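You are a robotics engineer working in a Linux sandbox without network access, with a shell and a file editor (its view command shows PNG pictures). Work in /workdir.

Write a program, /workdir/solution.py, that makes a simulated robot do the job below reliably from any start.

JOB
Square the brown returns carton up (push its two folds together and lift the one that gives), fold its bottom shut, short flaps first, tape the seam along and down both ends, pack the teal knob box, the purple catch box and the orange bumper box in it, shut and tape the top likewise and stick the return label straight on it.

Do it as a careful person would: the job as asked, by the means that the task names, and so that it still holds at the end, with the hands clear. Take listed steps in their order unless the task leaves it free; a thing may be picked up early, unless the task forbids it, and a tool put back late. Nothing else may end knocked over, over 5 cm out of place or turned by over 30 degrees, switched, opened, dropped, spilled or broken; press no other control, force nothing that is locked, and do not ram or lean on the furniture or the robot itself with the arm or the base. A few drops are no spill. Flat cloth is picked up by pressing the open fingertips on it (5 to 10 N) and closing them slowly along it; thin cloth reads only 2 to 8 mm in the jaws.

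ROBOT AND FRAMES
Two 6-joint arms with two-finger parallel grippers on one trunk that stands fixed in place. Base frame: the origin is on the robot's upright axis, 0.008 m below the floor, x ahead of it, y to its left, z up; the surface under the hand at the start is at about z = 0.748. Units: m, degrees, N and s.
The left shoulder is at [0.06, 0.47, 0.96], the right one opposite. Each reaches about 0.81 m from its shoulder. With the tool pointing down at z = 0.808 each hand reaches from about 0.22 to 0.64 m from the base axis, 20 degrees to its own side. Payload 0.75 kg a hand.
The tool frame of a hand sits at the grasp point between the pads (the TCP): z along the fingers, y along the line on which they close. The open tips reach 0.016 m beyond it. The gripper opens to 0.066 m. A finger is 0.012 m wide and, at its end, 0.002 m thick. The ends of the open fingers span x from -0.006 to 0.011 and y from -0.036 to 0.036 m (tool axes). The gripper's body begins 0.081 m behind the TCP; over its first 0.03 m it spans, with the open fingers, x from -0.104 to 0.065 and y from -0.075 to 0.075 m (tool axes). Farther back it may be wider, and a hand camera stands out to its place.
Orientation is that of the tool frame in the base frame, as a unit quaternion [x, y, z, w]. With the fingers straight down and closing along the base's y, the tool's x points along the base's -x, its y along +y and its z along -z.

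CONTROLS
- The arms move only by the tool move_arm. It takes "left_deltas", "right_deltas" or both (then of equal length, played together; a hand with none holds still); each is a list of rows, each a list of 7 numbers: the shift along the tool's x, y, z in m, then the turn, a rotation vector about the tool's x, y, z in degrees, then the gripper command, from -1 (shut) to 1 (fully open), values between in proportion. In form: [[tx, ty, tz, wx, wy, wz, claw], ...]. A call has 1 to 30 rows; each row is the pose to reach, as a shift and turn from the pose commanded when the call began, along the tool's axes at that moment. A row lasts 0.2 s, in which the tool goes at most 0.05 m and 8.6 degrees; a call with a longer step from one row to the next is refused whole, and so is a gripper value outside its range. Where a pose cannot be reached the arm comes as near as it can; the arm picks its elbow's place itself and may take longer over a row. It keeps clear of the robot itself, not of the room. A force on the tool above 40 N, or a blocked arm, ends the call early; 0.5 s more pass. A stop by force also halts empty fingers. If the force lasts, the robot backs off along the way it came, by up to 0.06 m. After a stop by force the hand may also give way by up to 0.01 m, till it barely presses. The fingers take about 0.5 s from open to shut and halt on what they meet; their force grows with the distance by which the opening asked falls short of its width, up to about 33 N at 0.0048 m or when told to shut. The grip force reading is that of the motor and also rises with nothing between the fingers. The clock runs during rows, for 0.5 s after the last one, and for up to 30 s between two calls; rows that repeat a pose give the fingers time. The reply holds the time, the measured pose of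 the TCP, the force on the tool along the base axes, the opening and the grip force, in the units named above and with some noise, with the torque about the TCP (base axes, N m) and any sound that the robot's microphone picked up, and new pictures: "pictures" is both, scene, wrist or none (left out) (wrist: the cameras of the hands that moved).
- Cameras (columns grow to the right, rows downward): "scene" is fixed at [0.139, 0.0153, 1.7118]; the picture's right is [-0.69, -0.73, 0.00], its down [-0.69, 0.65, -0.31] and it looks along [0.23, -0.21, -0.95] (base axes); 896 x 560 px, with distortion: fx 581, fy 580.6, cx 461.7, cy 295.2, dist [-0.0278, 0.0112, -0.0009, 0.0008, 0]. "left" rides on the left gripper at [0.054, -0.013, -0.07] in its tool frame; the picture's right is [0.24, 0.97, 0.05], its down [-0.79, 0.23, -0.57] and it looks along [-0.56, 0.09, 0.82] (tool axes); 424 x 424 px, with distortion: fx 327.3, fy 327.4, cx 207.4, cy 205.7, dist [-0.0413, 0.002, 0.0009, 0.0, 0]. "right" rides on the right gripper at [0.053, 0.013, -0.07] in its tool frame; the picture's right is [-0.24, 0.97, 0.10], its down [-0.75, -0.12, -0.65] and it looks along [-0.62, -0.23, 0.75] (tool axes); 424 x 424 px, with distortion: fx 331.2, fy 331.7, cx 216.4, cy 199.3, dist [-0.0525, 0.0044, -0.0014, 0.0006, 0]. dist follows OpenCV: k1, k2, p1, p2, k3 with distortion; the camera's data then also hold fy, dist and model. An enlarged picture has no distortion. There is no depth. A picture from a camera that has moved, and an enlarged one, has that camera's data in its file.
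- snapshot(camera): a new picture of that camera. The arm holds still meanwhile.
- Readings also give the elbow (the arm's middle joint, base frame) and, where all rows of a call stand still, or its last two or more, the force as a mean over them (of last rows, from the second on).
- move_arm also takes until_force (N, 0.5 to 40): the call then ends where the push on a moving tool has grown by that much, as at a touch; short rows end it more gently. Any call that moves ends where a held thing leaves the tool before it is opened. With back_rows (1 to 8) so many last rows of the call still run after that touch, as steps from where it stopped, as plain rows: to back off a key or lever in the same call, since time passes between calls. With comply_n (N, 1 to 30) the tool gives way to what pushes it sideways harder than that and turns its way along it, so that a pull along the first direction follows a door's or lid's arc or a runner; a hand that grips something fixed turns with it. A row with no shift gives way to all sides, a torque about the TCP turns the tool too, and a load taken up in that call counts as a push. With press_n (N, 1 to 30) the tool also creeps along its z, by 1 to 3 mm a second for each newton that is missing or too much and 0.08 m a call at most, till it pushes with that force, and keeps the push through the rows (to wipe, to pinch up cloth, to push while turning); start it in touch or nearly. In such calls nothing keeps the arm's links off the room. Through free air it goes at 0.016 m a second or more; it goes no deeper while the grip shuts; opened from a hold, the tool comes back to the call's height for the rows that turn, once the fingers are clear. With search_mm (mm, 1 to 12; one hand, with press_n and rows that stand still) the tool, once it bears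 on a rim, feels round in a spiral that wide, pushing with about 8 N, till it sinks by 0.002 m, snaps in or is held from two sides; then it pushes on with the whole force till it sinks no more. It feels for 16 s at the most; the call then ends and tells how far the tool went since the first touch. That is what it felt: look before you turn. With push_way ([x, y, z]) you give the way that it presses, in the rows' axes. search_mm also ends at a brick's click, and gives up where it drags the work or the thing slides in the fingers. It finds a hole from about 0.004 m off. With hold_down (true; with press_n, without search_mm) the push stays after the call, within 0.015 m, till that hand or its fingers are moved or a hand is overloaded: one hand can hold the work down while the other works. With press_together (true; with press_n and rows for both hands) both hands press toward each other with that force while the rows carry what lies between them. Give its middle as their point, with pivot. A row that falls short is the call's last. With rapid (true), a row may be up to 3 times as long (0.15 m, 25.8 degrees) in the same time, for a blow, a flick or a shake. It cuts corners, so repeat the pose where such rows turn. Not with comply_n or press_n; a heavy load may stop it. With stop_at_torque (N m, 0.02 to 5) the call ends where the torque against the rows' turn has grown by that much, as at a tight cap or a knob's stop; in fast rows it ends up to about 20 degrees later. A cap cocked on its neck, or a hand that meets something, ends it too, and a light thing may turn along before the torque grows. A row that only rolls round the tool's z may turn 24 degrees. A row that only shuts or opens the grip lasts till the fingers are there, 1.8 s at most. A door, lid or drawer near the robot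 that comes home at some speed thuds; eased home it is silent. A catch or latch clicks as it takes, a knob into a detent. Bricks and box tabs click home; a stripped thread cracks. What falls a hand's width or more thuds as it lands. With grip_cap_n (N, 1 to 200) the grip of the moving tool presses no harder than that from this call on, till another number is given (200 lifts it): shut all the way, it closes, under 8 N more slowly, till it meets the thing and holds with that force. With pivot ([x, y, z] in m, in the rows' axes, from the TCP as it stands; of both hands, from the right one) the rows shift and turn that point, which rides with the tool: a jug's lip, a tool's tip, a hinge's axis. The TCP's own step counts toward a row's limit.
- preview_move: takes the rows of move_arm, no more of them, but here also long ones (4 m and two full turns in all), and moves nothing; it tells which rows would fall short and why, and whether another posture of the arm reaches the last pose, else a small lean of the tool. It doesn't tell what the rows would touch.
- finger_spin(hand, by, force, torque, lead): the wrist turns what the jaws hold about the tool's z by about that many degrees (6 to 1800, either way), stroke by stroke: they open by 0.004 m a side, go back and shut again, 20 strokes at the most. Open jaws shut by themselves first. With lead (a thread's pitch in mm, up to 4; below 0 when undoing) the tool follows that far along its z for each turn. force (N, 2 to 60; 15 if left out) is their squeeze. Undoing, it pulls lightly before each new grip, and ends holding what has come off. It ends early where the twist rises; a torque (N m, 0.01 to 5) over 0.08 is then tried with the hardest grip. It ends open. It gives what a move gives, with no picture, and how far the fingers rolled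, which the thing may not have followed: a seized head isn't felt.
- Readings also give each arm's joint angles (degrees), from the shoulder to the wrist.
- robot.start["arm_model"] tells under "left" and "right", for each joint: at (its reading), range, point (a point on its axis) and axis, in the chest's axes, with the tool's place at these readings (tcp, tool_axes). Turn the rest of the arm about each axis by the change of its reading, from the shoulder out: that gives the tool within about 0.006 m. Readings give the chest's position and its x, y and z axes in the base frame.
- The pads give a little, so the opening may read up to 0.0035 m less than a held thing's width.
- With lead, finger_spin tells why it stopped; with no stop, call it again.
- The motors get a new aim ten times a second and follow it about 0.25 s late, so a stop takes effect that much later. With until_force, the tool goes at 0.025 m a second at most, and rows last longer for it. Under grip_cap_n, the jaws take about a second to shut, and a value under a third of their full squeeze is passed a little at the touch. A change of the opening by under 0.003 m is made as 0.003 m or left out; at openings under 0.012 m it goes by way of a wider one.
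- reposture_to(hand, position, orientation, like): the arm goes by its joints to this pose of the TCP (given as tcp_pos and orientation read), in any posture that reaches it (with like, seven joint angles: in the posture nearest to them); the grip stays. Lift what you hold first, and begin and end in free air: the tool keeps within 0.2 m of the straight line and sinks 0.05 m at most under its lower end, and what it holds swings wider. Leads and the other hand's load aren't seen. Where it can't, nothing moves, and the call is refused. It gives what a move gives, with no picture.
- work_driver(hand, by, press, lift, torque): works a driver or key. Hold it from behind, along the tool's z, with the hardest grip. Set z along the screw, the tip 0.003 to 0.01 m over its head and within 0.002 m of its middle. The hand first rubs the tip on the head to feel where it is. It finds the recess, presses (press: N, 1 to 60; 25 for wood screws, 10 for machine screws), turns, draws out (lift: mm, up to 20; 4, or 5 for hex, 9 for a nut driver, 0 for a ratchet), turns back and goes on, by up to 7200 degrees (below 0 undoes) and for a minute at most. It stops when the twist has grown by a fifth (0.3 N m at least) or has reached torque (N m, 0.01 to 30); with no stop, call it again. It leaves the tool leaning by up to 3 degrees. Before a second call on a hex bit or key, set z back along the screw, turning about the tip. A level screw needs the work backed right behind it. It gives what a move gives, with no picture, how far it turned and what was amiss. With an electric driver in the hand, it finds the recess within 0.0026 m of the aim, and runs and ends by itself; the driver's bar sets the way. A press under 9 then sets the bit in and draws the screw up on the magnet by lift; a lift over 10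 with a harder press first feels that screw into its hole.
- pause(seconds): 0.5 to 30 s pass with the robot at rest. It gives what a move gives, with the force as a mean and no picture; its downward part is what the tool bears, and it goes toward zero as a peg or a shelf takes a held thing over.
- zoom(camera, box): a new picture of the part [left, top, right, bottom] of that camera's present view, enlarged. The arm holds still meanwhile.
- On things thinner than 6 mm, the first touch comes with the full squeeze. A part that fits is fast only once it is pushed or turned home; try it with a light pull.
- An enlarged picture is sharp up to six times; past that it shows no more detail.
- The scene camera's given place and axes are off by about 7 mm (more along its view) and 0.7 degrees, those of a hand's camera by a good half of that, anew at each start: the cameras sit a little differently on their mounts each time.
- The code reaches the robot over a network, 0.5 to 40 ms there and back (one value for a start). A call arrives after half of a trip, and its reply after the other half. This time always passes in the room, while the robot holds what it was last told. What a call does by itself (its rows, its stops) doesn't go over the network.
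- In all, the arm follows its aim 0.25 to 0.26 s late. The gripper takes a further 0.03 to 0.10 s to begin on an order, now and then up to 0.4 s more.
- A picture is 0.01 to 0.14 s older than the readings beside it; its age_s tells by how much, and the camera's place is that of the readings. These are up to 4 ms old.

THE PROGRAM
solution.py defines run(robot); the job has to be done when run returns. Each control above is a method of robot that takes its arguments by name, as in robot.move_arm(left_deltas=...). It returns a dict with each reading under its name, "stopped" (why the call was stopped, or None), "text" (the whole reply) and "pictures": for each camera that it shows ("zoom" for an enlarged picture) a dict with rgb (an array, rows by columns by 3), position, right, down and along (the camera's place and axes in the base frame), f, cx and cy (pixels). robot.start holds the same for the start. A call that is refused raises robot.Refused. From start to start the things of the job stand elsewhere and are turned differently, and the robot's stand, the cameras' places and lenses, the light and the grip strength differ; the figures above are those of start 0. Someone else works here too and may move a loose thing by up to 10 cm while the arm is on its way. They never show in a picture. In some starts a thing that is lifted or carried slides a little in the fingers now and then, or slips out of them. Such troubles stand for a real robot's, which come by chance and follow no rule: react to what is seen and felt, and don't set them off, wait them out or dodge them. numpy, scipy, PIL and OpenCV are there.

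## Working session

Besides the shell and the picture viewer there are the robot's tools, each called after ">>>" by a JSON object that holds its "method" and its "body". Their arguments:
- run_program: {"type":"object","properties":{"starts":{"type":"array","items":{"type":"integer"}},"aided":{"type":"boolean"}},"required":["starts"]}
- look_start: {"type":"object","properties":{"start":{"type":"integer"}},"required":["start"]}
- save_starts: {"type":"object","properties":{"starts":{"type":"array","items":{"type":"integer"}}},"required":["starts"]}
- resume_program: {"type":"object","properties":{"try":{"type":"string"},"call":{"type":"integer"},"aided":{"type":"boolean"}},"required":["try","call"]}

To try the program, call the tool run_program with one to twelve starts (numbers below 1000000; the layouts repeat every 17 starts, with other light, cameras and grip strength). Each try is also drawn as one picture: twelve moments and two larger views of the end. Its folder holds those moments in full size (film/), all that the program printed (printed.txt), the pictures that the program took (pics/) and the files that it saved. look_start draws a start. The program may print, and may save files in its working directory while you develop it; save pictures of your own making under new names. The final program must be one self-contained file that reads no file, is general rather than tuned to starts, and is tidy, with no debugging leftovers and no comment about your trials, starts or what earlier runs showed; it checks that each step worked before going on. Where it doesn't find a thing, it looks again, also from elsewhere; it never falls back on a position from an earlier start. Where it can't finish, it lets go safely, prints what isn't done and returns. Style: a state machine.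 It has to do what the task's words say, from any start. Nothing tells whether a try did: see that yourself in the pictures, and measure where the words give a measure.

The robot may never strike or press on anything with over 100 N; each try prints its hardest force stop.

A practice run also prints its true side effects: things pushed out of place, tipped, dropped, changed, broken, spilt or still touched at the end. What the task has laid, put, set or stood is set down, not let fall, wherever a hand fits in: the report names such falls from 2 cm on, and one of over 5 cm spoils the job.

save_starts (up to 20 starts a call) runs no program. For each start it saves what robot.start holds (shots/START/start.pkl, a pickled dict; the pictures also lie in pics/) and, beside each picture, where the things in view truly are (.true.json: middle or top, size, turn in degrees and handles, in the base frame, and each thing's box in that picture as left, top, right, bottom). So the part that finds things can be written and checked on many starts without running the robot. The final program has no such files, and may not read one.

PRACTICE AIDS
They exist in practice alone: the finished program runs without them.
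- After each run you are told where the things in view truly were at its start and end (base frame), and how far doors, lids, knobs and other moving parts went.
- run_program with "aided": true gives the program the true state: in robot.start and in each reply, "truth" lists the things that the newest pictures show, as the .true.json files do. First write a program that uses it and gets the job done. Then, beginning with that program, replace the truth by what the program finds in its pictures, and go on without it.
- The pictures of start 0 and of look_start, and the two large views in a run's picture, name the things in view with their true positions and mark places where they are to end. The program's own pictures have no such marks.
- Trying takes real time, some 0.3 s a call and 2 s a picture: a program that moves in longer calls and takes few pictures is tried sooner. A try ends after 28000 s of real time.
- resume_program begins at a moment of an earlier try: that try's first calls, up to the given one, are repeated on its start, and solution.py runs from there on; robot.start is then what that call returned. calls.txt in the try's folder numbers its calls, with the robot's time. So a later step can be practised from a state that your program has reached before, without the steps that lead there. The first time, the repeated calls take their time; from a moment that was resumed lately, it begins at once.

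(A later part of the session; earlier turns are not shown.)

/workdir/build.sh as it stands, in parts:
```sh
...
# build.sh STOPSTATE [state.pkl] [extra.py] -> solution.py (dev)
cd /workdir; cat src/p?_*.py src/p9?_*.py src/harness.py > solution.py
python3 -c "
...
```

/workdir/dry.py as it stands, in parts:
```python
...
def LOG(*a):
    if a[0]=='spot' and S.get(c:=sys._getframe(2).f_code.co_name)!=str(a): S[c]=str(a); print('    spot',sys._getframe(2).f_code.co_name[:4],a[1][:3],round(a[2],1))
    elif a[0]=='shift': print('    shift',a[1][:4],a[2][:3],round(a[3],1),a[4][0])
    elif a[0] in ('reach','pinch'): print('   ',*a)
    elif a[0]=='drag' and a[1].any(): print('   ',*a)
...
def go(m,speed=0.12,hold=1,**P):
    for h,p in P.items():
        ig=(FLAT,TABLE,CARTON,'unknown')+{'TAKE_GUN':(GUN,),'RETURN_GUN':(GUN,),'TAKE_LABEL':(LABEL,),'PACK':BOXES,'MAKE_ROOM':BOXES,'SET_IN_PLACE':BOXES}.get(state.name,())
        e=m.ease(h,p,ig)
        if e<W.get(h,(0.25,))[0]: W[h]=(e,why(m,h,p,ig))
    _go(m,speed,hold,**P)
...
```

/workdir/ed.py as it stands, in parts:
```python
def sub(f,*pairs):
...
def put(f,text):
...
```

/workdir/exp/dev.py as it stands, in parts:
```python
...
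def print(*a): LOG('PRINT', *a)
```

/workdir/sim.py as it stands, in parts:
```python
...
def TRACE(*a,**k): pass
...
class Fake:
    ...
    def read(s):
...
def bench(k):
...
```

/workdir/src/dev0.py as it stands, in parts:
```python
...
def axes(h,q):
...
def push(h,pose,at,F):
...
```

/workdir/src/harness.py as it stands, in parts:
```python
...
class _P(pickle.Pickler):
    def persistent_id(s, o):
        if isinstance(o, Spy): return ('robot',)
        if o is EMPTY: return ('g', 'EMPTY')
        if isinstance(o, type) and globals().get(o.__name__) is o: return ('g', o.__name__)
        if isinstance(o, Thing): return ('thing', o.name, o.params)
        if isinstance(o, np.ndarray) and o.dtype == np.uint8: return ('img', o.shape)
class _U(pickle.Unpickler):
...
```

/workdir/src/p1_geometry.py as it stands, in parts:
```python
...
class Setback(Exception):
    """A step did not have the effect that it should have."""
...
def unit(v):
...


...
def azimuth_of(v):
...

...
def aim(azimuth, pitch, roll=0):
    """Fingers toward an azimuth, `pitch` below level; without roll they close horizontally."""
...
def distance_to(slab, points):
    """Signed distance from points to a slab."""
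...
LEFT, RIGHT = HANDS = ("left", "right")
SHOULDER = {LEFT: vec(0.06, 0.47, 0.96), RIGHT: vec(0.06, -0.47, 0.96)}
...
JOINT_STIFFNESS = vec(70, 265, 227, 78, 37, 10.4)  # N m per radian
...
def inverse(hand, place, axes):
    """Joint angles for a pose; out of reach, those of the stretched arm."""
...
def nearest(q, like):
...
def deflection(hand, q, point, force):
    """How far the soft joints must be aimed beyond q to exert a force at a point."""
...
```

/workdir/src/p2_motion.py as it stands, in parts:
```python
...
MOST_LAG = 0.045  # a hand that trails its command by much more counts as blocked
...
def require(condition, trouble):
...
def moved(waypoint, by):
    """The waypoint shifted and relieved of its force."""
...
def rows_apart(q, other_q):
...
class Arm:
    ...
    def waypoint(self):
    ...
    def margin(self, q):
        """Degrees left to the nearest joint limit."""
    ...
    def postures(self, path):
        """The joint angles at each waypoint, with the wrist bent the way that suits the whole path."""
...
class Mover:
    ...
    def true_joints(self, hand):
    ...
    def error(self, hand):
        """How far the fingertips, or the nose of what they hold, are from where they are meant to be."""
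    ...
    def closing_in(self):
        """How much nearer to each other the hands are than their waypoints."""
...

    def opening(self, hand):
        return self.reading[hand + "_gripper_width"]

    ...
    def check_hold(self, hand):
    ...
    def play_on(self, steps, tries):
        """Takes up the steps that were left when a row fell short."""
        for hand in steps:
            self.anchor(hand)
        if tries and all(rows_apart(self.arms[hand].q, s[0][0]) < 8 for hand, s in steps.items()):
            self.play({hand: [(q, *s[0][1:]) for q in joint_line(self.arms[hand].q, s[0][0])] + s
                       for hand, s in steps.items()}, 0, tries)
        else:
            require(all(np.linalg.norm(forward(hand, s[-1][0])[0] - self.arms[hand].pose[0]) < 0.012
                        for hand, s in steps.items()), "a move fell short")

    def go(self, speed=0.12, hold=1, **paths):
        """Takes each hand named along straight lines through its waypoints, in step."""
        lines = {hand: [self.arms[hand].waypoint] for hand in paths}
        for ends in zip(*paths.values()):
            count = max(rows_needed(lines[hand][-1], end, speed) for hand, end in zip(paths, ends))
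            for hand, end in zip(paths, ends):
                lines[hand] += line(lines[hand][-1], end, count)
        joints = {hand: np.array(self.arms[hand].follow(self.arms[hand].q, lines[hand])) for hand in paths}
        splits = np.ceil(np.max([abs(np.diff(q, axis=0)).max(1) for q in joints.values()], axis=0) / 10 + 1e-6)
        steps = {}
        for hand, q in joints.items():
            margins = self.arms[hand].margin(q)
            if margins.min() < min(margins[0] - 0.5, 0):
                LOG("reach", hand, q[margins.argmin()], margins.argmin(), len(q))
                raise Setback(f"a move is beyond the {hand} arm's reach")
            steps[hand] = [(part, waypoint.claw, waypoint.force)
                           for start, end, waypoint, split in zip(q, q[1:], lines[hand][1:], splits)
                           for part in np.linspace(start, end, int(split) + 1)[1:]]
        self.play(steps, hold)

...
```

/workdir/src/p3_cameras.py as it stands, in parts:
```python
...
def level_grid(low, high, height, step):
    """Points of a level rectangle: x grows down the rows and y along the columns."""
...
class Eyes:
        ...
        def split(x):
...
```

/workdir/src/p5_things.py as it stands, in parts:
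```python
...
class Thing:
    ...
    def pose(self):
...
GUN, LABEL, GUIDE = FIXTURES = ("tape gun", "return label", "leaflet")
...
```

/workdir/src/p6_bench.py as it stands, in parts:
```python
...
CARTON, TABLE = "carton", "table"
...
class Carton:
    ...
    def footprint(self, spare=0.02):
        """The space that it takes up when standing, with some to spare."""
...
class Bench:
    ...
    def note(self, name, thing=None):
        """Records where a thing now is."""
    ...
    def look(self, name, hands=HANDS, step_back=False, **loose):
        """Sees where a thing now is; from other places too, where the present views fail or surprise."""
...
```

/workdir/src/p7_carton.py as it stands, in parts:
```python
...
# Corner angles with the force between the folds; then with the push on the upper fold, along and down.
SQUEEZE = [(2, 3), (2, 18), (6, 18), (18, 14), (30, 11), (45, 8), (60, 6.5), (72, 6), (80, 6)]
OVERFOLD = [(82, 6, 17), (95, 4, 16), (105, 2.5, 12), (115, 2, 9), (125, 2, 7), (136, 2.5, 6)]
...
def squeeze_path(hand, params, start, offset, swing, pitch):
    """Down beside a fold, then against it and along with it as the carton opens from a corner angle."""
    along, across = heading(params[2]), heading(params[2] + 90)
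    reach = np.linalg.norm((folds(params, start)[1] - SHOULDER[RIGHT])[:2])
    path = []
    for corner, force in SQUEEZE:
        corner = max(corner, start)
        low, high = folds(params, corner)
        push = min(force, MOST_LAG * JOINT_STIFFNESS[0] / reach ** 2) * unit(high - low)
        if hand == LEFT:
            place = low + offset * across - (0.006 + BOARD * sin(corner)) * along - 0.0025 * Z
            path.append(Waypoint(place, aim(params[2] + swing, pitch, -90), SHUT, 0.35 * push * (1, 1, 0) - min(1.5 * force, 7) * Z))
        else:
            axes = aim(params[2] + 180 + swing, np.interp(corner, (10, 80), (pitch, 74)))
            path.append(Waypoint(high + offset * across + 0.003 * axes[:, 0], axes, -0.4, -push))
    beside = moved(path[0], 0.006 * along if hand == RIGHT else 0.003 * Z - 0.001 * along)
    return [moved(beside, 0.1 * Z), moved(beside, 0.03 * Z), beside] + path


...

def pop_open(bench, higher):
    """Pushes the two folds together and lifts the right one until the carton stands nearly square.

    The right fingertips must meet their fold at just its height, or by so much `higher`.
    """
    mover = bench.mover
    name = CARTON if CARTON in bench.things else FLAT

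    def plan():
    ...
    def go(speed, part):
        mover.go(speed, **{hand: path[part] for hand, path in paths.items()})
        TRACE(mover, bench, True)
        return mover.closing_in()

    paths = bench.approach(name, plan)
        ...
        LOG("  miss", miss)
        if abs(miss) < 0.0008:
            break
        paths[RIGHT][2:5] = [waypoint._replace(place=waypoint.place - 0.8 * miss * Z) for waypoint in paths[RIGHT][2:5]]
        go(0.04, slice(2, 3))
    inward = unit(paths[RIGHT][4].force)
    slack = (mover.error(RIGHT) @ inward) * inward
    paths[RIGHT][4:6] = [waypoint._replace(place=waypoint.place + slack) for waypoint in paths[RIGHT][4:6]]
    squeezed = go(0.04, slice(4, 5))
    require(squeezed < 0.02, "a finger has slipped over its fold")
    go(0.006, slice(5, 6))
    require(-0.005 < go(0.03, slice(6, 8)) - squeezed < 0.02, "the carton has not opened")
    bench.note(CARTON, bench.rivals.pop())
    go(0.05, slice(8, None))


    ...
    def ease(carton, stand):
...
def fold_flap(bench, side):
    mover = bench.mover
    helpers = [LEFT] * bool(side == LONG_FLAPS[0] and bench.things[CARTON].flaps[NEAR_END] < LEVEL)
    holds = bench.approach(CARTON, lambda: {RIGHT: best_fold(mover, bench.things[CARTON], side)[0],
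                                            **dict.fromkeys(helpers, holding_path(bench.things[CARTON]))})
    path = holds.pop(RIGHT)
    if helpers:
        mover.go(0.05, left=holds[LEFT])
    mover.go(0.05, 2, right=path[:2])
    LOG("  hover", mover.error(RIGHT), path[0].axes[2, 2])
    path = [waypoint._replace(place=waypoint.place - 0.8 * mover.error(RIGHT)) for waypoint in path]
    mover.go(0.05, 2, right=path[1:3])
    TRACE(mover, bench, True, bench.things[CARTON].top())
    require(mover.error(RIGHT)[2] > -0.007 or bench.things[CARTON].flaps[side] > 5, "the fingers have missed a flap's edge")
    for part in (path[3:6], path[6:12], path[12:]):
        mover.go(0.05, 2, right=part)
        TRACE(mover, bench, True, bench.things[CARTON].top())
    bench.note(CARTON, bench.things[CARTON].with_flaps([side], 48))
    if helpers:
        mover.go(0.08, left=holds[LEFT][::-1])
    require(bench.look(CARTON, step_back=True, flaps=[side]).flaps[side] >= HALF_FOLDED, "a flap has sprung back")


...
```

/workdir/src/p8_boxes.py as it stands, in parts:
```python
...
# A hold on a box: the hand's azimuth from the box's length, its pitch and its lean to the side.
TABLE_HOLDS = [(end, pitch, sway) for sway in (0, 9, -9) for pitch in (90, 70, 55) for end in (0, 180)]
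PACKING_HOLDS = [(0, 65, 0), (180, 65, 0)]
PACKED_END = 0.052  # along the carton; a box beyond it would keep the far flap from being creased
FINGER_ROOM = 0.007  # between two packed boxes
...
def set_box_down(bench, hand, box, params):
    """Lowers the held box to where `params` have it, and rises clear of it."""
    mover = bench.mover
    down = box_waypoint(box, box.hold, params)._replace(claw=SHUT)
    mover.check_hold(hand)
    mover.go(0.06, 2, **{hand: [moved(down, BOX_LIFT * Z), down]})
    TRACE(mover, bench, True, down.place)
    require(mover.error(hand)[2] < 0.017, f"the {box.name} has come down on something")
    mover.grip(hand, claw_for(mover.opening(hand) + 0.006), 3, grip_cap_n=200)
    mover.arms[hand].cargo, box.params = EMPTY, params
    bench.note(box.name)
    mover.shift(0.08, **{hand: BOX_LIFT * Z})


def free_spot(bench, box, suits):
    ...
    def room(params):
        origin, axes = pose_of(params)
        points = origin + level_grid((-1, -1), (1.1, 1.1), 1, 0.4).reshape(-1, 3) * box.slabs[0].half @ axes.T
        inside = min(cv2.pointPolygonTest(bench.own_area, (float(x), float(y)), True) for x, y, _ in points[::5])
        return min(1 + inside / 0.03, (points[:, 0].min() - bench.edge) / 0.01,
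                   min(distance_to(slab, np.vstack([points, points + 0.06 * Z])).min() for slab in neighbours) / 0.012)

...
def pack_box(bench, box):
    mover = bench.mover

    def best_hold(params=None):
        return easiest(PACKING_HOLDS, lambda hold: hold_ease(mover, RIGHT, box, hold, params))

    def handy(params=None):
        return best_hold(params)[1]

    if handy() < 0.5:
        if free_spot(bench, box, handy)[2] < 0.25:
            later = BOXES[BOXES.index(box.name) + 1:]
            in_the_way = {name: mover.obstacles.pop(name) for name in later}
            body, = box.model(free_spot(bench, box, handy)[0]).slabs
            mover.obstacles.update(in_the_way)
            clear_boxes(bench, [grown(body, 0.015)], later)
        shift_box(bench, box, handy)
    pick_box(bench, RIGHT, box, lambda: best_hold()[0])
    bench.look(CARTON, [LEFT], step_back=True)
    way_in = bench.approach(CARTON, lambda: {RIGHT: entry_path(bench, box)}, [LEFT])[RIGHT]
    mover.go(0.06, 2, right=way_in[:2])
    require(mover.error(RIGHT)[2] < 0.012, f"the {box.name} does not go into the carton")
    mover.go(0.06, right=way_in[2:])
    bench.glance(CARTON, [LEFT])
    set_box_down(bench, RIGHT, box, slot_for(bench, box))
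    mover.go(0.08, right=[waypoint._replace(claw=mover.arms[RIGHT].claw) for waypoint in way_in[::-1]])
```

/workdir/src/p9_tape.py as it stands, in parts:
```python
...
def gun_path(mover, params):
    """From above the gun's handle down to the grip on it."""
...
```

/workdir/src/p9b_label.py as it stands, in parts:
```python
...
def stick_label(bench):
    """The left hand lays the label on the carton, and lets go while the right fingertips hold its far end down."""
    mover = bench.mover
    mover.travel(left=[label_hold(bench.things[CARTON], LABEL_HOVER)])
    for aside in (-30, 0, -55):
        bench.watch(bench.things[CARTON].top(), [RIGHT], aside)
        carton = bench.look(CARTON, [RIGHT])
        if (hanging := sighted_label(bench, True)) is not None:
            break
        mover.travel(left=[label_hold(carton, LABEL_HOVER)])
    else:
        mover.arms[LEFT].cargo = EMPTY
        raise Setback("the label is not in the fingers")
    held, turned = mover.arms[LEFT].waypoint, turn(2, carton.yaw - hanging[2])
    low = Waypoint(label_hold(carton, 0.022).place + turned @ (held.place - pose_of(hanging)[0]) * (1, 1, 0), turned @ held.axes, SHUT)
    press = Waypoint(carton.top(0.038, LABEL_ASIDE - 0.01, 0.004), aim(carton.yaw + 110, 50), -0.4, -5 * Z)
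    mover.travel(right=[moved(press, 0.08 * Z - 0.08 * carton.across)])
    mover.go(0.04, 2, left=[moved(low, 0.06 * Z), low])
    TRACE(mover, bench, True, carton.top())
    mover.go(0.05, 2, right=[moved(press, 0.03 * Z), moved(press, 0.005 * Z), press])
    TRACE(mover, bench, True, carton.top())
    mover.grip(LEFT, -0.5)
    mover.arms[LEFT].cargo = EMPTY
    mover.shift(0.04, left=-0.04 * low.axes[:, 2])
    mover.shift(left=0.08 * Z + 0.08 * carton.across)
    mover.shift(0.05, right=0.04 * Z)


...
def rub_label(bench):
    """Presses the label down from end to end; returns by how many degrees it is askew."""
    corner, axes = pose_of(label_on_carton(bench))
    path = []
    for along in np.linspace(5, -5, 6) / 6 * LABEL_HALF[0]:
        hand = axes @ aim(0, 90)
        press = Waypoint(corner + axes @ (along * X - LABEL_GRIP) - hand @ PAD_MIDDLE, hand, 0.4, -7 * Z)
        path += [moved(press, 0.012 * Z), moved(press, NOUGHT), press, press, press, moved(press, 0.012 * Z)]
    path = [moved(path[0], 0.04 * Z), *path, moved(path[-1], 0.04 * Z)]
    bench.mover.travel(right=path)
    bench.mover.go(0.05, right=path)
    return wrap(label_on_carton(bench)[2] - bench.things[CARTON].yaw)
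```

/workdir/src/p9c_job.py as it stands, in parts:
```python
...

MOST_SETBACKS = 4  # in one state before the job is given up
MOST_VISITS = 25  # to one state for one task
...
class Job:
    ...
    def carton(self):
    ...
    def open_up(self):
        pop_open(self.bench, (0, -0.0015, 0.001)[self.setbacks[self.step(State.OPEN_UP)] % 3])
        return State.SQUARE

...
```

View /workdir/v/a.jpg

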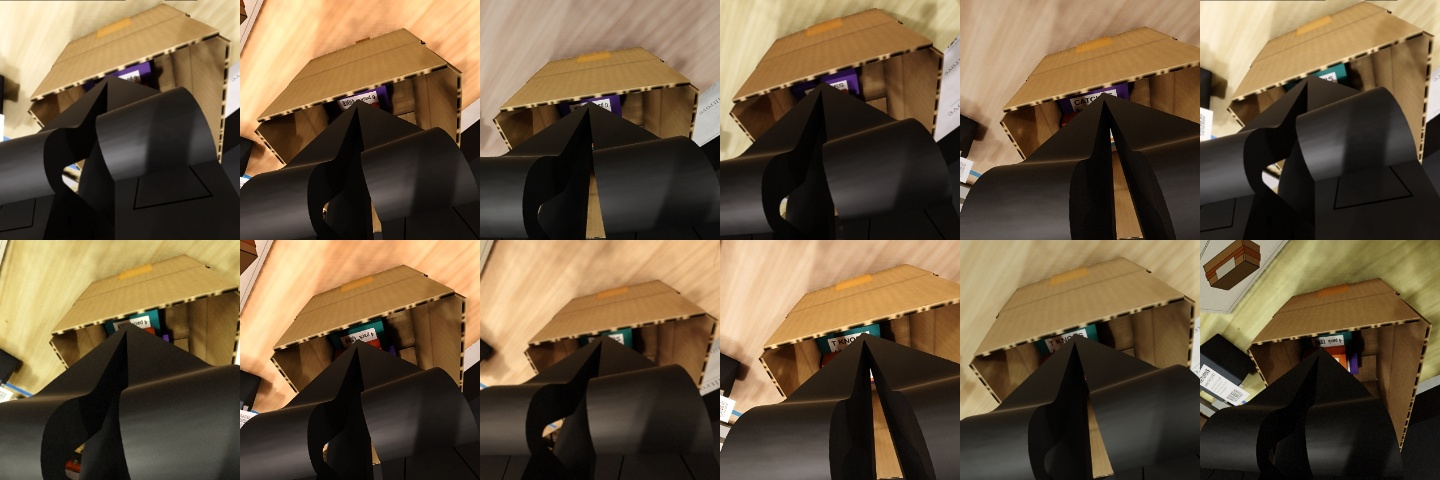

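```bash
cd /workdir && cat > _e.py <<'E'
from ed import *
sub('p2','''    def opening(self, hand):''','''    def push(self, hand):
        """How much of its sideways force a hand truly exerts, told by how far its soft waist has given."""
        arm = self.arms[hand]
        lever = np.cross(arm.pose[0] - SHOULDER[hand], unit(arm.force))[2]
        return np.linalg.norm(arm.force) + np.radians(arm.q - self.true_joints(hand))[0] * JOINT_STIFFNESS[0] / lever

    def corrected(self, hand, path):
        """Waypoints shifted so as to make up for how far a hand now hangs off its own."""
        return [waypoint._replace(place=waypoint.place - 0.8 * self.error(hand)) for waypoint in path]

    def opening(self, hand):''',
'''        if tries and all(rows_apart(self.arms[hand].q, s[0][0]) < 8 for hand, s in steps.items()):''',
'''        if tries and all(rows_apart(self.arms[hand].q, s[0][0]) < 8 or abs(s[0][0][4]) < 15 for hand, s in steps.items()):''')
sub('p7','SQUEEZE = [(2, 3), (2, 18), (6, 18), (18, 14), (30, 11), (45, 8), (60, 6.5), (72, 6), (80, 6)]',
'SQUEEZE = [(2, 3), (2, 19), (6, 20), (18, 17), (30, 13), (45, 9), (60, 7), (72, 6), (80, 6)]',
'''    path = [waypoint._replace(place=waypoint.place - 0.8 * mover.error(RIGHT)) for waypoint in path]
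''','''    path = mover.corrected(RIGHT, path)
''',
'''    squeezed = go(0.04, slice(4, 5))
    require(squeezed < 0.02, "a finger has slipped over its fold")
    go(0.006, slice(5, 6))
    require(-0.005 < go(0.03, slice(6, 8)) - squeezed < 0.02, "the carton has not opened")
    bench.note(CARTON, bench.rivals.pop())
    go(0.05, slice(8, None))
''','''    nearer = []
    for speed, part, least_push in ((0.04, slice(4, 5), 9), (0.006, slice(5, 6), 8), (0.03, slice(6, 8), 3)):
        go(speed, part)
        nearer.append(mover.closing_in())
        LOG("  push", mover.push(RIGHT), nearer[-1])
        if mover.push(RIGHT) < least_push or nearer[-1] < nearer[0] - 0.005:
            leave_folds(mover, paths)
            raise Setback("the carton has not opened")
    bench.note(CARTON, bench.rivals.pop())
    go(0.05, slice(8, None))
    LOG("  push", mover.push(RIGHT))
''',
'''        TRACE(mover, bench, True)
        return mover.closing_in()
''','''        TRACE(mover, bench, True)
''',
'''def pop_open(bench, higher):''','''def leave_folds(mover, paths):
    """Lets the carton down again and, if it is flat, holds it there while the left fingertips come out of its fold."""
    mover.go(0.03, **{hand: path[3:4] for hand, path in paths.items()})
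    inward = unit(paths[RIGHT][3].force)
    if inward[2] > -0.05:
        press = moved(paths[RIGHT][3], 0.06 * inward + 0.004 * Z)._replace(force=-8 * Z)
        mover.go(0.05, right=[*(moved(paths[RIGHT][2], up * Z - 0.005 * inward) for up in (0, 0.02)), moved(press, 0.02 * Z), press])
        mover.go(0.04, left=[moved(paths[LEFT][2], 0.01 * inward + up * Z) for up in (0, 0.02)])


def pop_open(bench, higher):''')
sub('p9c','(0, -0.0015, 0.001)','(0, -0.0012, 0.0006)','MOST_SETBACKS = 4','MOST_SETBACKS = 5')
sub('p8','PACKED_END = 0.052','PACKED_END = 0.048',
'for sway in (0, 9, -9) for pitch in (90, 70, 55) for end','for sway in (0, 9, -9, 16, -16) for pitch in (90, 80, 70, 55) for end',
'level_grid((-1, -1), (1.1, 1.1), 1, 0.4)','level_grid((-1, -1), (1.1, 1.1), 0, 0.4)','points + 0.06 * Z','points + 0.075 * Z',
'''    require(mover.error(hand)[2] < 0.017, f"the {box.name} has come down on something")
''','''    require(mover.error(hand)[2] < 0.017, f"the {box.name} has come down on something")
    mover.check_hold(hand)
''',
'''    if handy() < 0.5:
''','''    def inside():
        return distance_to(bench.things[CARTON].footprint(0), box.pose[0]) < 0

    if inside():  # it has slipped out of the fingers there, and lies in the carton unless it is seen beside it
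        with contextlib.suppress(Setback):
            bench.look(box.name, step_back=True)
        if inside():
            return
    if handy() < 0.5:
''')
sub('p9b','aim(carton.yaw + 110, 50), -0.4, -5 * Z)','aim(carton.yaw + 110, 50), -0.2, -8 * Z)',
'''    mover.go(0.05, 2, right=[moved(press, 0.03 * Z), moved(press, 0.005 * Z), press])
''','''    mover.go(0.05, 2, right=[moved(press, 0.03 * Z), moved(press, 0.01 * Z)])
    mover.go(0.04, 5, right=mover.corrected(RIGHT, [press]))
''','hand, 0.4, -7 * Z)','hand, 0.4, -9 * Z)')
E
./B DONE; echo 'Mover.push=lambda *a:20' >> sim.py; cat dry.sh dry.py; grep -n "TABLE_HOLDS" src/*.py
```

```text
built
#!/bin/bash
cd /workdir; export OMP_NUM_THREADS=1 OPENBLAS_NUM_THREADS=1; L=${1:-LAYS}
python3 dry.py "$L[0::2]" > /tmp/o0 2>&1 & python3 dry.py "$L[1::2]" > /tmp/o1 2>&1; wait; cat /tmp/o0 /tmp/o1 | cut -c1-260
# dry.py k0 step [STOP]: kinematic dry run of the whole job
exec(open('/workdir/sim.py').read())
import traceback
S={}; W={}; IM=[]
def SPOT(*a): pass
def LOG(*a):
    if a[0]=='spot' and S.get(c:=sys._getframe(2).f_code.co_name)!=str(a): S[c]=str(a); print('    spot',sys._getframe(2).f_code.co_name[:4],a[1][:3],round(a[2],1))
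    elif a[0]=='shift': print('    shift',a[1][:4],a[2][:3],round(a[3],1),a[4][0])
    elif a[0] in ('reach','pinch'): print('   ',*a)
    elif a[0]=='drag' and a[1].any(): print('   ',*a)
def sighted_grip(b,g): return g
_go=Mover.go
def go(m,speed=0.12,hold=1,**P):
    for h,p in P.items():
        ig=(FLAT,TABLE,CARTON,'unknown')+{'TAKE_GUN':(GUN,),'RETURN_GUN':(GUN,),'TAKE_LABEL':(LABEL,),'PACK':BOXES,'MAKE_ROOM':BOXES,'SET_IN_PLACE':BOXES}.get(state.name,())
        e=m.ease(h,p,ig)
        if e<W.get(h,(0.25,))[0]: W[h]=(e,why(m,h,p,ig))
    _go(m,speed,hold,**P)
Mover.go=go
for k in (eval(sys.argv[1]) if len(sys.argv)>1 else LAYS):
    b=bench(k); job=Job.__new__(Job); job.__init__(Fake()); job.mover,job.bench=b.mover,b; r=b.mover.robot; job.gun_home=job.gun_left_at=b.things[GUN].params; state=State.MAKE_ROOM; print('LAYOUT',k); W.clear(); t0=time.time(); n=0; IM=[plot(b,title=f'{k}')]
    try:
        while state!=State.DONE:
            t=time.time(); new=getattr(job,state.name.lower())()
            r.warn+=[w[1] for w in W.values()]; W.clear()
            if r.warn or time.time()-t>15: print('   ',state.name,r.warn,round(time.time()-t)); r.warn=[]
            if state.name in('MAKE_ROOM','SET_IN_PLACE') and (not IM or (plot(b)[30:]!=IM[-1][30:]).mean()>0.01): IM.append(plot(b,title=f'{k} {state.name} {job.to_do[0]}'))
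            state=new; n+=1; assert n<80
    except Exception as e: print('    FAIL',state.name,r.warn,' < '.join(f.name+':'+str(f.lineno) for f in traceback.extract_tb(e.__traceback__)[:0:-1]),repr(e))
    IM.append(plot(b,title=f'{k} {state.name}'))
    IM=IM[:9]; IM+=[IM[0]*0+255]*(-len(IM)%3); cv2.imwrite(f'v/lay{k}.png',np.vstack([np.hstack([i[:,60:520] for i in IM[j:j+3]]) for j in range(0,len(IM),3)]))
    print('    robot s',round(r.t),'cpu',round(time.time()-t0))
src/p8_boxes.py:4:TABLE_HOLDS = [(end, pitch, sway) for sway in (0, 9, -9, 16, -16) for pitch in (90, 80, 70, 55) for end in (0, 180)]
src/p8_boxes.py:66:    pick_ease = {(hand, hold): hold_ease(mover, hand, box, hold) for hold in TABLE_HOLDS for hand in HANDS}
src/p8_boxes.py:92:    pick_box(bench, hand, box, lambda: easiest(TABLE_HOLDS, lambda hold: hold_ease(mover, hand, box, hold),
```

```bash
cd /workdir && cat > _e.py <<'E'
from ed import *
sub('p7','''    for speed, part, least_push in ((0.04, slice(4, 5), 9), (0.006, slice(5, 6), 8), (0.03, slice(6, 8), 3)):''',
'''    for speed, part in ((0.04, slice(4, 5)), (0.006, slice(5, 6)), (0.03, slice(6, 8))):''',
'''if mover.push(RIGHT) < least_push or''','''if mover.push(RIGHT) < 0.25 or''',
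'''        push = min(force, MOST_LAG * JOINT_STIFFNESS[0] / reach ** 2) * unit(high - low)''',
'''        push = min(force, most) * unit(high - low)''',
'''    path = []
    for corner, force in SQUEEZE:''','''    most = min(MOST_LAG * JOINT_STIFFNESS[0] / reach ** 2, np.interp(start, *zip(*SQUEEZE[2:])))
    path = []
    for corner, force in SQUEEZE:''')
put('p2','''
    def push(self, hand):
        """What share of its sideways force a hand truly exerts, told by how far its soft waist has given."""
        arm = self.arms[hand]
        return 1 + (arm.q - self.true_joints(hand))[0] / deflection(hand, arm.q, arm.pose[0], arm.force)[0]
''')
E
./B DONE; time ./DRY
```

```text
built

 0  1028 cpu 14 
 2 PACK ['l: q3 134 q3=139@0 shoul -4@0b18'] 10  1078 cpu 30 
 4 CREASE_SHORT ['r: q3 92 q2=27@6 purpl 2@6b4'] 0 TAPE ['l: q3 70 q2=47@3 orang 2@3b0 WIND'] 1  1104 cpu 46 
 6 reach right [ -14.692 -17.259 154.417 -174.872 -23.021 169.764] 7 8 FAIL TAKE_GUN [] go:251 < go:18 < lift:329 < lift_gun:132 < take_gun:164 Setback("a move is beyond the right arm's reach")  298 cpu 3 
 8 CREASE_SHORT ['r: q3 96 q2=24@6 purpl 4@6b4'] 0  1111 cpu 35 
 10 PACK [] 15  1106 cpu 42 
 12  1119 cpu 20 
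 14 CREASE_SHORT ['r: q3 97 q2=24@6 purpl 4@6b4'] 0  1083 cpu 29 
 16 PACK [] 33 CREASE_SHORT ['r: q3 96 q2=28@6 purpl 3@6b4'] 0  1087 cpu 51 
 1 PACK [] 31  1100 cpu 57 
 3  1109 cpu 29 
 5 CREASE_SHORT ['r: q3 95 q2=27@6 purpl 2@6b4'] 0 TAPE ['l: q3 65 q2=50@3 orang 1@3b0 WIND'] 1  1069 cpu 26 
 7  1127 cpu 36 
 9  1086 cpu 26 
 11  1103 cpu 27 
 13 PACK [] 31 PACK [] 25 CREASE_SHORT ['r: q3 89 q2=30@6 purpl 2@6b4'] 0 TAPE ['l: q3 62 q2=55@3 orang 3@3b0'] 1  1116 cpu 81 
 15 SET_IN_PLACE [] 21 CREASE_SHORT ['r: q3 96 q2=28@6 purpl 2@6b4'] 0 TAPE ['l: q3 66 q2=51@3 orang 2@3b0 WIND'] 1  1076 cpu 50 
real	5m34.906s
user	10m3.934s
sys	0m0.408s
```

```bash
cd /workdir && cat > /tmp/t.py <<'E'
exec(open('/workdir/sim.py').read())
for k in range(17):
    b=bench(k); m=b.mover; p=b.things[GUN].params; path=gun_path(m,p); q=m.arms[RIGHT].postures(path)
    print(k,p[:3],'pitch',round(math.degrees(math.asin(-path[0].axes[2,2]))),'tw',round(azimuth_of(path[0].axes[:,2])-p[2]),round(m.ease(RIGHT,path,(GUN,TABLE,CARTON)),2),q[:,2:].round().astype(int).tolist())
E
python3 - < /tmp/t.py
```

```text
0 [ 0.533 -0.558 19.878] pitch 55 tw 0 0.96 [[116, 49, 34, -84], [118, 63, 28, -101], [118, 75, 25, -115]]
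1 [ 0.45  -0.525 -0.275] pitch 55 tw 0 0.67 [[144, -115, -11, 101], [146, -43, -15, 28], [145, -27, -22, 11]]
2 [ 0.468 -0.428 14.294] pitch 55 tw 0 0.69 [[140, -128, -13, 113], [142, -57, -12, 42], [142, -34, -19, 17]]
3 [ 0.351 -0.467 45.999] pitch 55 tw 0 1 [[145, -128, -46, 60], [147, -113, -38, 40], [147, -100, -35, 24]]
4 [ 0.393 -0.406 35.805] pitch 55 tw 0 0.96 [[148, -119, -30, 79], [150, -87, -26, 43], [150, -66, -28, 20]]
5 [ 0.444 -0.616 28.395] pitch 55 tw 0 1 [[121, 49, 46, -108], [122, 58, 40, -121], [122, 66, 37, -130]]
6 [ 0.345 -0.515 -8.826] pitch 70 tw 0 0.58 [[153, 5, 26, -10], [158, 18, 7, -23], [158, -16, -8, 10]]
7 [ 0.487 -0.475 43.565] pitch 55 tw 0 1 [[120, 51, 43, -104], [122, 61, 37, -118], [122, 70, 34, -128]]
8 [ 0.411 -0.398 -6.951] pitch 55 tw 0 0.81 [[150, 121, -19, -98], [153, 66, -18, -40], [153, 42, -25, -14]]
9 [ 0.387 -0.497 31.457] pitch 55 tw 0 1 [[144, -125, -39, 71], [146, -105, -33, 47], [146, -89, -31, 29]]
10 [ 0.557 -0.503  8.264] pitch 55 tw 0 0.69 [[121, 41, 18, -57], [123, 75, 12, -92], [122, 106, 12, -124]]
11 [  0.379  -0.464 -22.586] pitch 55 tw 0 0.93 [[156, 117, -25, -84], [159, 70, -24, -33], [159, 48, -31, -7]]
12 [ 0.46  -0.512 -7.113] pitch 78 tw 0 0.84 [[125, 1, 39, -2], [128, 1, 27, -2], [129, 1, 20, -3]]
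13 [ 0.495 -0.486 47.791] pitch 55 tw 0 1 [[115, 48, 47, -106], [117, 56, 41, -117], [116, 63, 38, -125]]
14 [ 0.447 -0.485 62.852] pitch 55 tw 0 1 [[114, 42, 58, -116], [116, 48, 51, -125], [116, 52, 47, -131]]
15 [ 0.38  -0.574 33.311] pitch 55 tw 0 1 [[134, -129, -47, 60], [136, -118, -40, 45], [135, -109, -37, 33]]
16 [ 0.462 -0.46  -3.188] pitch 78 tw 0 0.8 [[126, -1, 37, 4], [129, -1, 25, 4], [129, -2, 17, 5]]
```

```bash
cd /workdir && cat > _e.py <<'E'
from ed import *
put('p2','''
    def follow(self, q, path, straight=0):
        """The joint angles at each of some closely spaced waypoints, going on from q.

        Where the wrist is within so many degrees of `straight`, it bends on through instead of the forearm rolling round.
        """
        joints = []
        for waypoint in path:
            joints.append(nearest(inverse(self.hand, waypoint.place, waypoint.axes), q))
            q = joints[-1] if abs(joints[-1][4]) >= straight else q
        return joints

    def way_along(self, path):
        """The joint angles at each of some closely spaced waypoints, the first being where the arm is."""
        for straight in (0, 12):
            q = np.array(self.follow(self.q, path, straight))
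            if self.margin(q).min() >= min(self.margin(q[0]) - 0.5, 0):
                return q
            LOG("reach", self.hand, q[self.margin(q).argmin()], self.margin(q).argmin(), len(q))
        raise Setback(f"a move is beyond the {self.hand} arm's reach")
''')
sub('p2','''        joints = {hand: np.array(self.arms[hand].follow(self.arms[hand].q, lines[hand])) for hand in paths}''',
'''        joints = {hand: self.arms[hand].way_along(lines[hand]) for hand in paths}''',
'''            margins = self.arms[hand].margin(q)
            if margins.min() < min(margins[0] - 0.5, 0):
                LOG("reach", hand, q[margins.argmin()], margins.argmin(), len(q))
                raise Setback(f"a move is beyond the {hand} arm's reach")
''','')
E
./B DONE; time ./DRY "[6,2]"; python3 -c "
print({k:[s for s in range(300,420) if s%17==k][:3] for k in range(17)})
import glob,collections
print(sorted(collections.Counter(int(d.split('start')[1])%17 for d in glob.glob('/workdir/runs/09*')+glob.glob('/workdir/runs/08[6-9]*')).items()))"; du -sh runs; df -h . | tail -1
```

```text
built

 6 reach right [ -14.692 -17.259 154.417 -174.872 -23.021 169.764] 7 8 reach right [ -14.692 -17.259 154.417 -174.872 -23.021 169.764] 7 8  1046 cpu 16 
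 2 PACK ['l: q3 134 q3=139@0 shoul -4@0b18'] 9  1078 cpu 29 
{0: [306, 323, 340], 1: [307, 324, 341], 2: [308, 325, 342], 3: [309, 326, 343], 4: [310, 327, 344], 5: [311, 328, 345], 6: [312, 329, 346], 7: [313, 330, 347], 8: [314, 331, 348], 9: [315, 332, 349], 10: [316, 333, 350], 11: [300, 317, 334], 12: [301, 318, 335], 13: [302, 319, 336], 14: [303, 320, 337], 15: [304, 321, 338], 16: [305, 322, 339]}
[(0, 2), (1, 2), (2, 1), (3, 2), (4, 2), (5, 3), (6, 3), (7, 4), (8, 1), (9, 2), (10, 2), (11, 5), (12, 2), (13, 2), (14, 1), (15, 3), (16, 4)]
45G	runs
/dev/vda        252G   47G   36G  57% /
real	0m30.211s
user	0m46.192s
sys	0m0.232s
```

```bash
cd /workdir && du -sh runs/092_start209 runs/092_start209/* | sort -h | tail -5; du -shc runs/0[0-7]* | tail -1; du -shc runs/08* | tail -1; du -shc runs/09* | tail -1; ls runs/092_start209 | grep -v "^look\|^state"; du -shc runs/092_start209/state* | tail -1;  du -shc runs/092_start209/look* | tail -1
```

```text
954M	runs/092_start209
2.3G	total
22G	total
21G	total
calls.txt
film
film.png
kp.txt
log.txt
pics
printed.txt
readings.txt
solution.py
720M	total
82M	total
```

```bash
cd /workdir && rm -f runs/08*/state_*.pkl runs/090*/state_*.pkl runs/091*/state_*.pkl && cat > _e.py <<'E'
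from ed import *
sub('src/harness.py',"""o.dtype == np.uint8: return ('img', o.shape)""","""(o.dtype == np.uint8 or o.dtype == np.float32 and o.size > 10000): return ('img', o.shape)""")
E
./B DONE; df -h . | tail -1
```

```text
built
/dev/vda        252G   23G   59G  28% /
```

>>> {"method": "run_program", "body": {"starts": [301,302,303,304,306,307,308,309,312,314,315,316], "aided": true}}

```text
start 301: the program ran to its end; ended at 1754 s after 975 calls; force stops 0; side effects: none; picture: runs/093_start301/film.png
truly, at the start (base frame, m): brown returns carton middle [0.362, -0.17, 0.744], turned -81.0 degrees; teal knob box middle [0.317, 0.003, 0.76], turned -27.0 degrees; brown returns carton inside top [0.318, -0.177, 0.82], turned -81.0 degrees; purple catch box middle [0.426, 0.005, 0.759], turned 91.0 degrees; orange bumper box middle [0.33, 0.119, 0.757], turned -157.0 degrees; return label middle [0.581, 0.072, 0.817], turned -84.0 degrees; door panel middle [0.326, 0.207, 0.757], turned 4.0 degrees; brown returns carton left wall middle [0.356, -0.135, 0.75], turned to 2.0 degrees (shut 90.0, open 0.0); brown returns carton back wall middle [0.386, -0.318, 0.753], turned to 178.0 degrees (shut 90.0, open 0.0); brown returns carton left bottom flap middle [0.273, -0.149, 0.75], turned to 0.0 degrees (shut 90.0, open 0.0); brown returns carton front bottom flap middle [0.274, -0.184, 0.744], turned to 0.0 degrees (shut 90.0, open 0.0); brown returns carton left top flap middle [0.44, -0.121, 0.75], turned to 0.0 degrees (shut 90.0, open 0.0); brown returns carton front top flap middle [0.45, -0.155, 0.744], turned to 0.0 degrees (shut 90.0, open 0.0); brown returns carton back bottom flap middle [0.298, -0.332, 0.753], turned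 to 0.0 degrees (shut 90.0, open 0.0); brown returns carton back top flap middle [0.474, -0.303, 0.753], turned to 0.0 degrees (shut 90.0, open 0.0); door panel middle [0.474, 0.215, 0.757], turned 15.0 degrees
truly, at the end (base frame, m): brown returns carton middle [0.4, -0.117, 0.794], turned -36.0 degrees; return label middle [0.373, -0.153, 0.847], turned -127.0 degrees; locking bar middle [0.28, 0.501, 0.751], turned -91.0 degrees; plain stile middle [0.429, 0.314, 0.752], turned -176.0 degrees; door panel middle [0.326, 0.207, 0.757], turned 4.0 degrees; red tape gun middle [0.473, -0.514, 0.771], turned -7.0 degrees; door panel middle [0.474, 0.215, 0.757], turned 15.0 degrees; brown returns carton back wall middle [0.314, -0.245, 0.794], turned to 92.5 degrees (shut 90.0, open 0.0); brown returns carton back top flap middle [0.337, -0.214, 0.845], turned to 90.3 degrees (shut 90.0, open 0.0)
truly, parts that move: brown returns carton left wall turns from 90 (shut) to 0 (open) degrees: 2 at the start, 2 to 135 on the way, 87.5 at the end; brown returns carton back wall turns from 90 (shut) to 0 (open) degrees: 178 at the start, 45 to 178 on the way, 92.5 at the end; brown returns carton left bottom flap turns from 90 (shut) to 0 (open) degrees: 0 at the start, 0 to 155.5 on the way, 89.7 at the end; brown returns carton front bottom flap turns from 90 (shut) to 0 (open) degrees: 0 at the start, 0 to 90.9 on the way, 90 at the end; brown returns carton left top flap turns from 90 (shut) to 0 (open) degrees: 0 at the start, -0.7 to 155.4 on the way, 90 at the end; brown returns carton front top flap turns from 90 (shut) to 0 (open) degrees: 0 at the start, -2.1 to 90.4 on the way, 89.6 at the end; brown returns carton back bottom flap turns from 90 (shut) to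 0 (open) degrees: 0 at the start, -3.6 to 90.5 on the way, 90 at the end; brown returns carton back top flap turns from 90 (shut) to 0 (open) degrees: 0 at the start, -3 to 90.5 on the way, 90.3 at the end

start 302: the program ran to its end; ended at 928 s after 441 calls; force stops 0; side effects: none; picture: runs/093_start302/film.png
truly, at the start (base frame, m): brown returns carton middle [0.429, -0.13, 0.74], turned -95.0 degrees; teal knob box middle [0.383, 0.149, 0.757], turned -165.0 degrees; brown returns carton inside top [0.385, -0.127, 0.816], turned -95.0 degrees; purple catch box middle [0.495, 0.078, 0.756], turned -95.0 degrees; orange bumper box middle [0.374, 0.044, 0.754], turned 146.0 degrees; return label middle [0.609, 0.075, 0.813], turned -86.0 degrees; door panel middle [0.387, 0.247, 0.753], turned 9.0 degrees; brown returns carton left bottom flap middle [0.348, -0.088, 0.746], turned to 0.0 degrees (shut 90.0, open 0.0); brown returns carton back wall middle [0.417, -0.28, 0.749], turned to 178.0 degrees (shut 90.0, open 0.0); brown returns carton back bottom flap middle [0.328, -0.272, 0.749], turned to 0.0 degrees (shut 90.0, open 0.0); brown returns carton left wall middle [0.432, -0.096, 0.746], turned to 2.0 degrees (shut 90.0, open 0.0); brown returns carton back top flap middle [0.505, -0.287, 0.749], turned to 0.0 degrees (shut 90.0, open 0.0); brown returns carton front bottom flap middle [0.341, -0.123, 0.74], turned to 0.0 degrees (shut 90.0, open 0.0); door panel middle [0.528, 0.264, 0.753], turned 4.0 degrees; brown returns carton front top flap middle [0.518, -0.138, 0.74], turned to 0.0 degrees (shut 90.0, open 0.0); brown returns carton left top flap middle [0.517, -0.103, 0.746], turned to 0.0 degrees (shut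 90.0, open 0.0)
truly, at the end (base frame, m): brown returns carton middle [0.485, -0.098, 0.79], turned -40.0 degrees; teal knob box middle [0.383, 0.149, 0.757], turned -165.0 degrees; brown returns carton inside top [0.436, -0.156, 0.746], turned -40.0 degrees; purple catch box middle [0.49, 0.155, 0.756], turned -69.0 degrees; orange bumper box middle [0.39, 0.074, 0.754], turned -153.0 degrees; return label middle [0.609, 0.075, 0.813], turned -86.0 degrees; locking bar middle [0.372, 0.664, 0.747], turned -101.0 degrees; red tape gun middle [0.49, -0.492, 0.767], turned 47.0 degrees; door panel middle [0.387, 0.247, 0.753], turned 9.0 degrees; brown returns carton back top flap middle [0.386, -0.215, 0.879], turned to 0.7 degrees (shut 90.0, open 0.0); plain stile middle [0.508, 0.356, 0.747], turned 179.0 degrees; brown returns carton back wall middle [0.386, -0.215, 0.79], turned to 89.9 degrees (shut 90.0, open 0.0); door panel middle [0.528, 0.264, 0.753], turned 4.0 degrees; brown returns carton right top flap middle [0.521, -0.228, 0.875], turned to -0.0 degrees (shut 90.0, open 0.0)
truly, parts that move: brown returns carton left bottom flap turns from 90 (shut) to 0 (open) degrees: 0 at the start, 0 to 153.7 on the way, 90.1 at the end; brown returns carton back wall turns from 90 (shut) to 0 (open) degrees: 178 at the start, 45 to 178 on the way, 89.9 at the end; brown returns carton back bottom flap turns from 90 (shut) to 0 (open) degrees: 0 at the start, -6.3 to 90.5 on the way, 90.3 at the end; brown returns carton left wall turns from 90 (shut) to 0 (open) degrees: 2 at the start, 2 to 135 on the way, 90.1 at the end; brown returns carton back top flap turns from 90 (shut) to 0 (open) degrees: 0 at the start, -7.8 to 2.4 on the way, 0.7 at the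 end; brown returns carton front bottom flap turns from 90 (shut) to 0 (open) degrees: 0 at the start, -2.3 to 90.5 on the way, 90.3 at the end; brown returns carton front top flap turns from 90 (shut) to 0 (open) degrees: 0 at the start, -3.1 to 4.2 on the way, 1.2 at the end; brown returns carton left top flap turns from 90 (shut) to 0 (open) degrees: 0 at the start, 0 to 1.3 on the way, 1.2 at the end

start 303: the program ran to its end; ended at 1361 s after 705 calls; force stops 1, the hardest at 41 N; side effects: none; picture: runs/093_start303/film.png
truly, at the start (base frame, m): brown returns carton middle [0.415, -0.106, 0.744], turned -89.0 degrees; teal knob box middle [0.327, 0.061, 0.761], turned -16.0 degrees; brown returns carton inside top [0.371, -0.107, 0.821], turned -89.0 degrees; purple catch box middle [0.414, 0.151, 0.76], turned 84.0 degrees; orange bumper box middle [0.304, 0.163, 0.758], turned -74.0 degrees; return label middle [0.534, 0.127, 0.818], turned -89.0 degrees; brown returns carton back bottom flap middle [0.33, -0.258, 0.753], turned to 0.0 degrees (shut 90.0, open 0.0); brown returns carton back wall middle [0.419, -0.256, 0.753], turned to 178.0 degrees (shut 90.0, open 0.0); brown returns carton front bottom flap middle [0.326, -0.108, 0.744], turned to 0.0 degrees (shut 90.0, open 0.0); brown returns carton left bottom flap middle [0.329, -0.073, 0.751], turned to 0.0 degrees (shut 90.0, open 0.0); brown returns carton left wall middle [0.414, -0.071, 0.751], turned to 2.0 degrees (shut 90.0, open 0.0); brown returns carton back top flap middle [0.508, -0.254, 0.753], turned to 0.0 degrees (shut 90.0, open 0.0); brown returns carton front top flap middle [0.504, -0.104, 0.744], turned to 0.0 degrees (shut 90.0, open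 0.0); brown returns carton left top flap middle [0.499, -0.069, 0.751], turned to 0.0 degrees (shut 90.0, open 0.0); door panel middle [0.32, 0.292, 0.758], turned 1.0 degrees; door panel middle [0.456, 0.295, 0.758], turned 1.0 degrees
truly, at the end (base frame, m): brown returns carton middle [0.419, -0.097, 0.795], turned -39.0 degrees; return label middle [0.389, -0.131, 0.847], turned -130.0 degrees; locking bar middle [0.303, 0.598, 0.752], turned -95.0 degrees; plain stile middle [0.427, 0.394, 0.752], turned -179.0 degrees; door panel middle [0.32, 0.292, 0.758], turned 1.0 degrees; door panel middle [0.456, 0.295, 0.758], turned 1.0 degrees; red tape gun middle [0.453, -0.484, 0.772], turned 63.0 degrees
truly, parts that move: brown returns carton back bottom flap turns from 90 (shut) to 0 (open) degrees: 0 at the start, -10.2 to 90.5 on the way, 90 at the end; brown returns carton back wall turns from 90 (shut) to 0 (open) degrees: 178 at the start, 45 to 178 on the way, 91.1 at the end; brown returns carton front bottom flap turns from 90 (shut) to 0 (open) degrees: 0 at the start, -2.3 to 90.7 on the way, 90 at the end; brown returns carton left bottom flap turns from 90 (shut) to 0 (open) degrees: 0 at the start, 0 to 163.5 on the way, 89.7 at the end; brown returns carton left wall turns from 90 (shut) to 0 (open) degrees: 2 at the start, 2 to 135 on the way, 88.9 at the end; brown returns carton back top flap turns from 90 (shut) to 0 (open) degrees: 0 at the start, -8.3 to 90.6 on the way, 90.4 at the end; brown returns carton front top flap turns from 90 (shut) to 0 (open) degrees: 0 at the start, -1.9 to 90.7 on the way, 90.2 at the end; brown returns carton left top flap turns from 90 (shut) to 0 (open) degrees: 0 at the start, -2.7 to 163.7 on the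 way, 93 at the end

start 304: the program ran to its end; ended at 1264 s after 635 calls; force stops 0; side effects: none; picture: runs/093_start304/film.png
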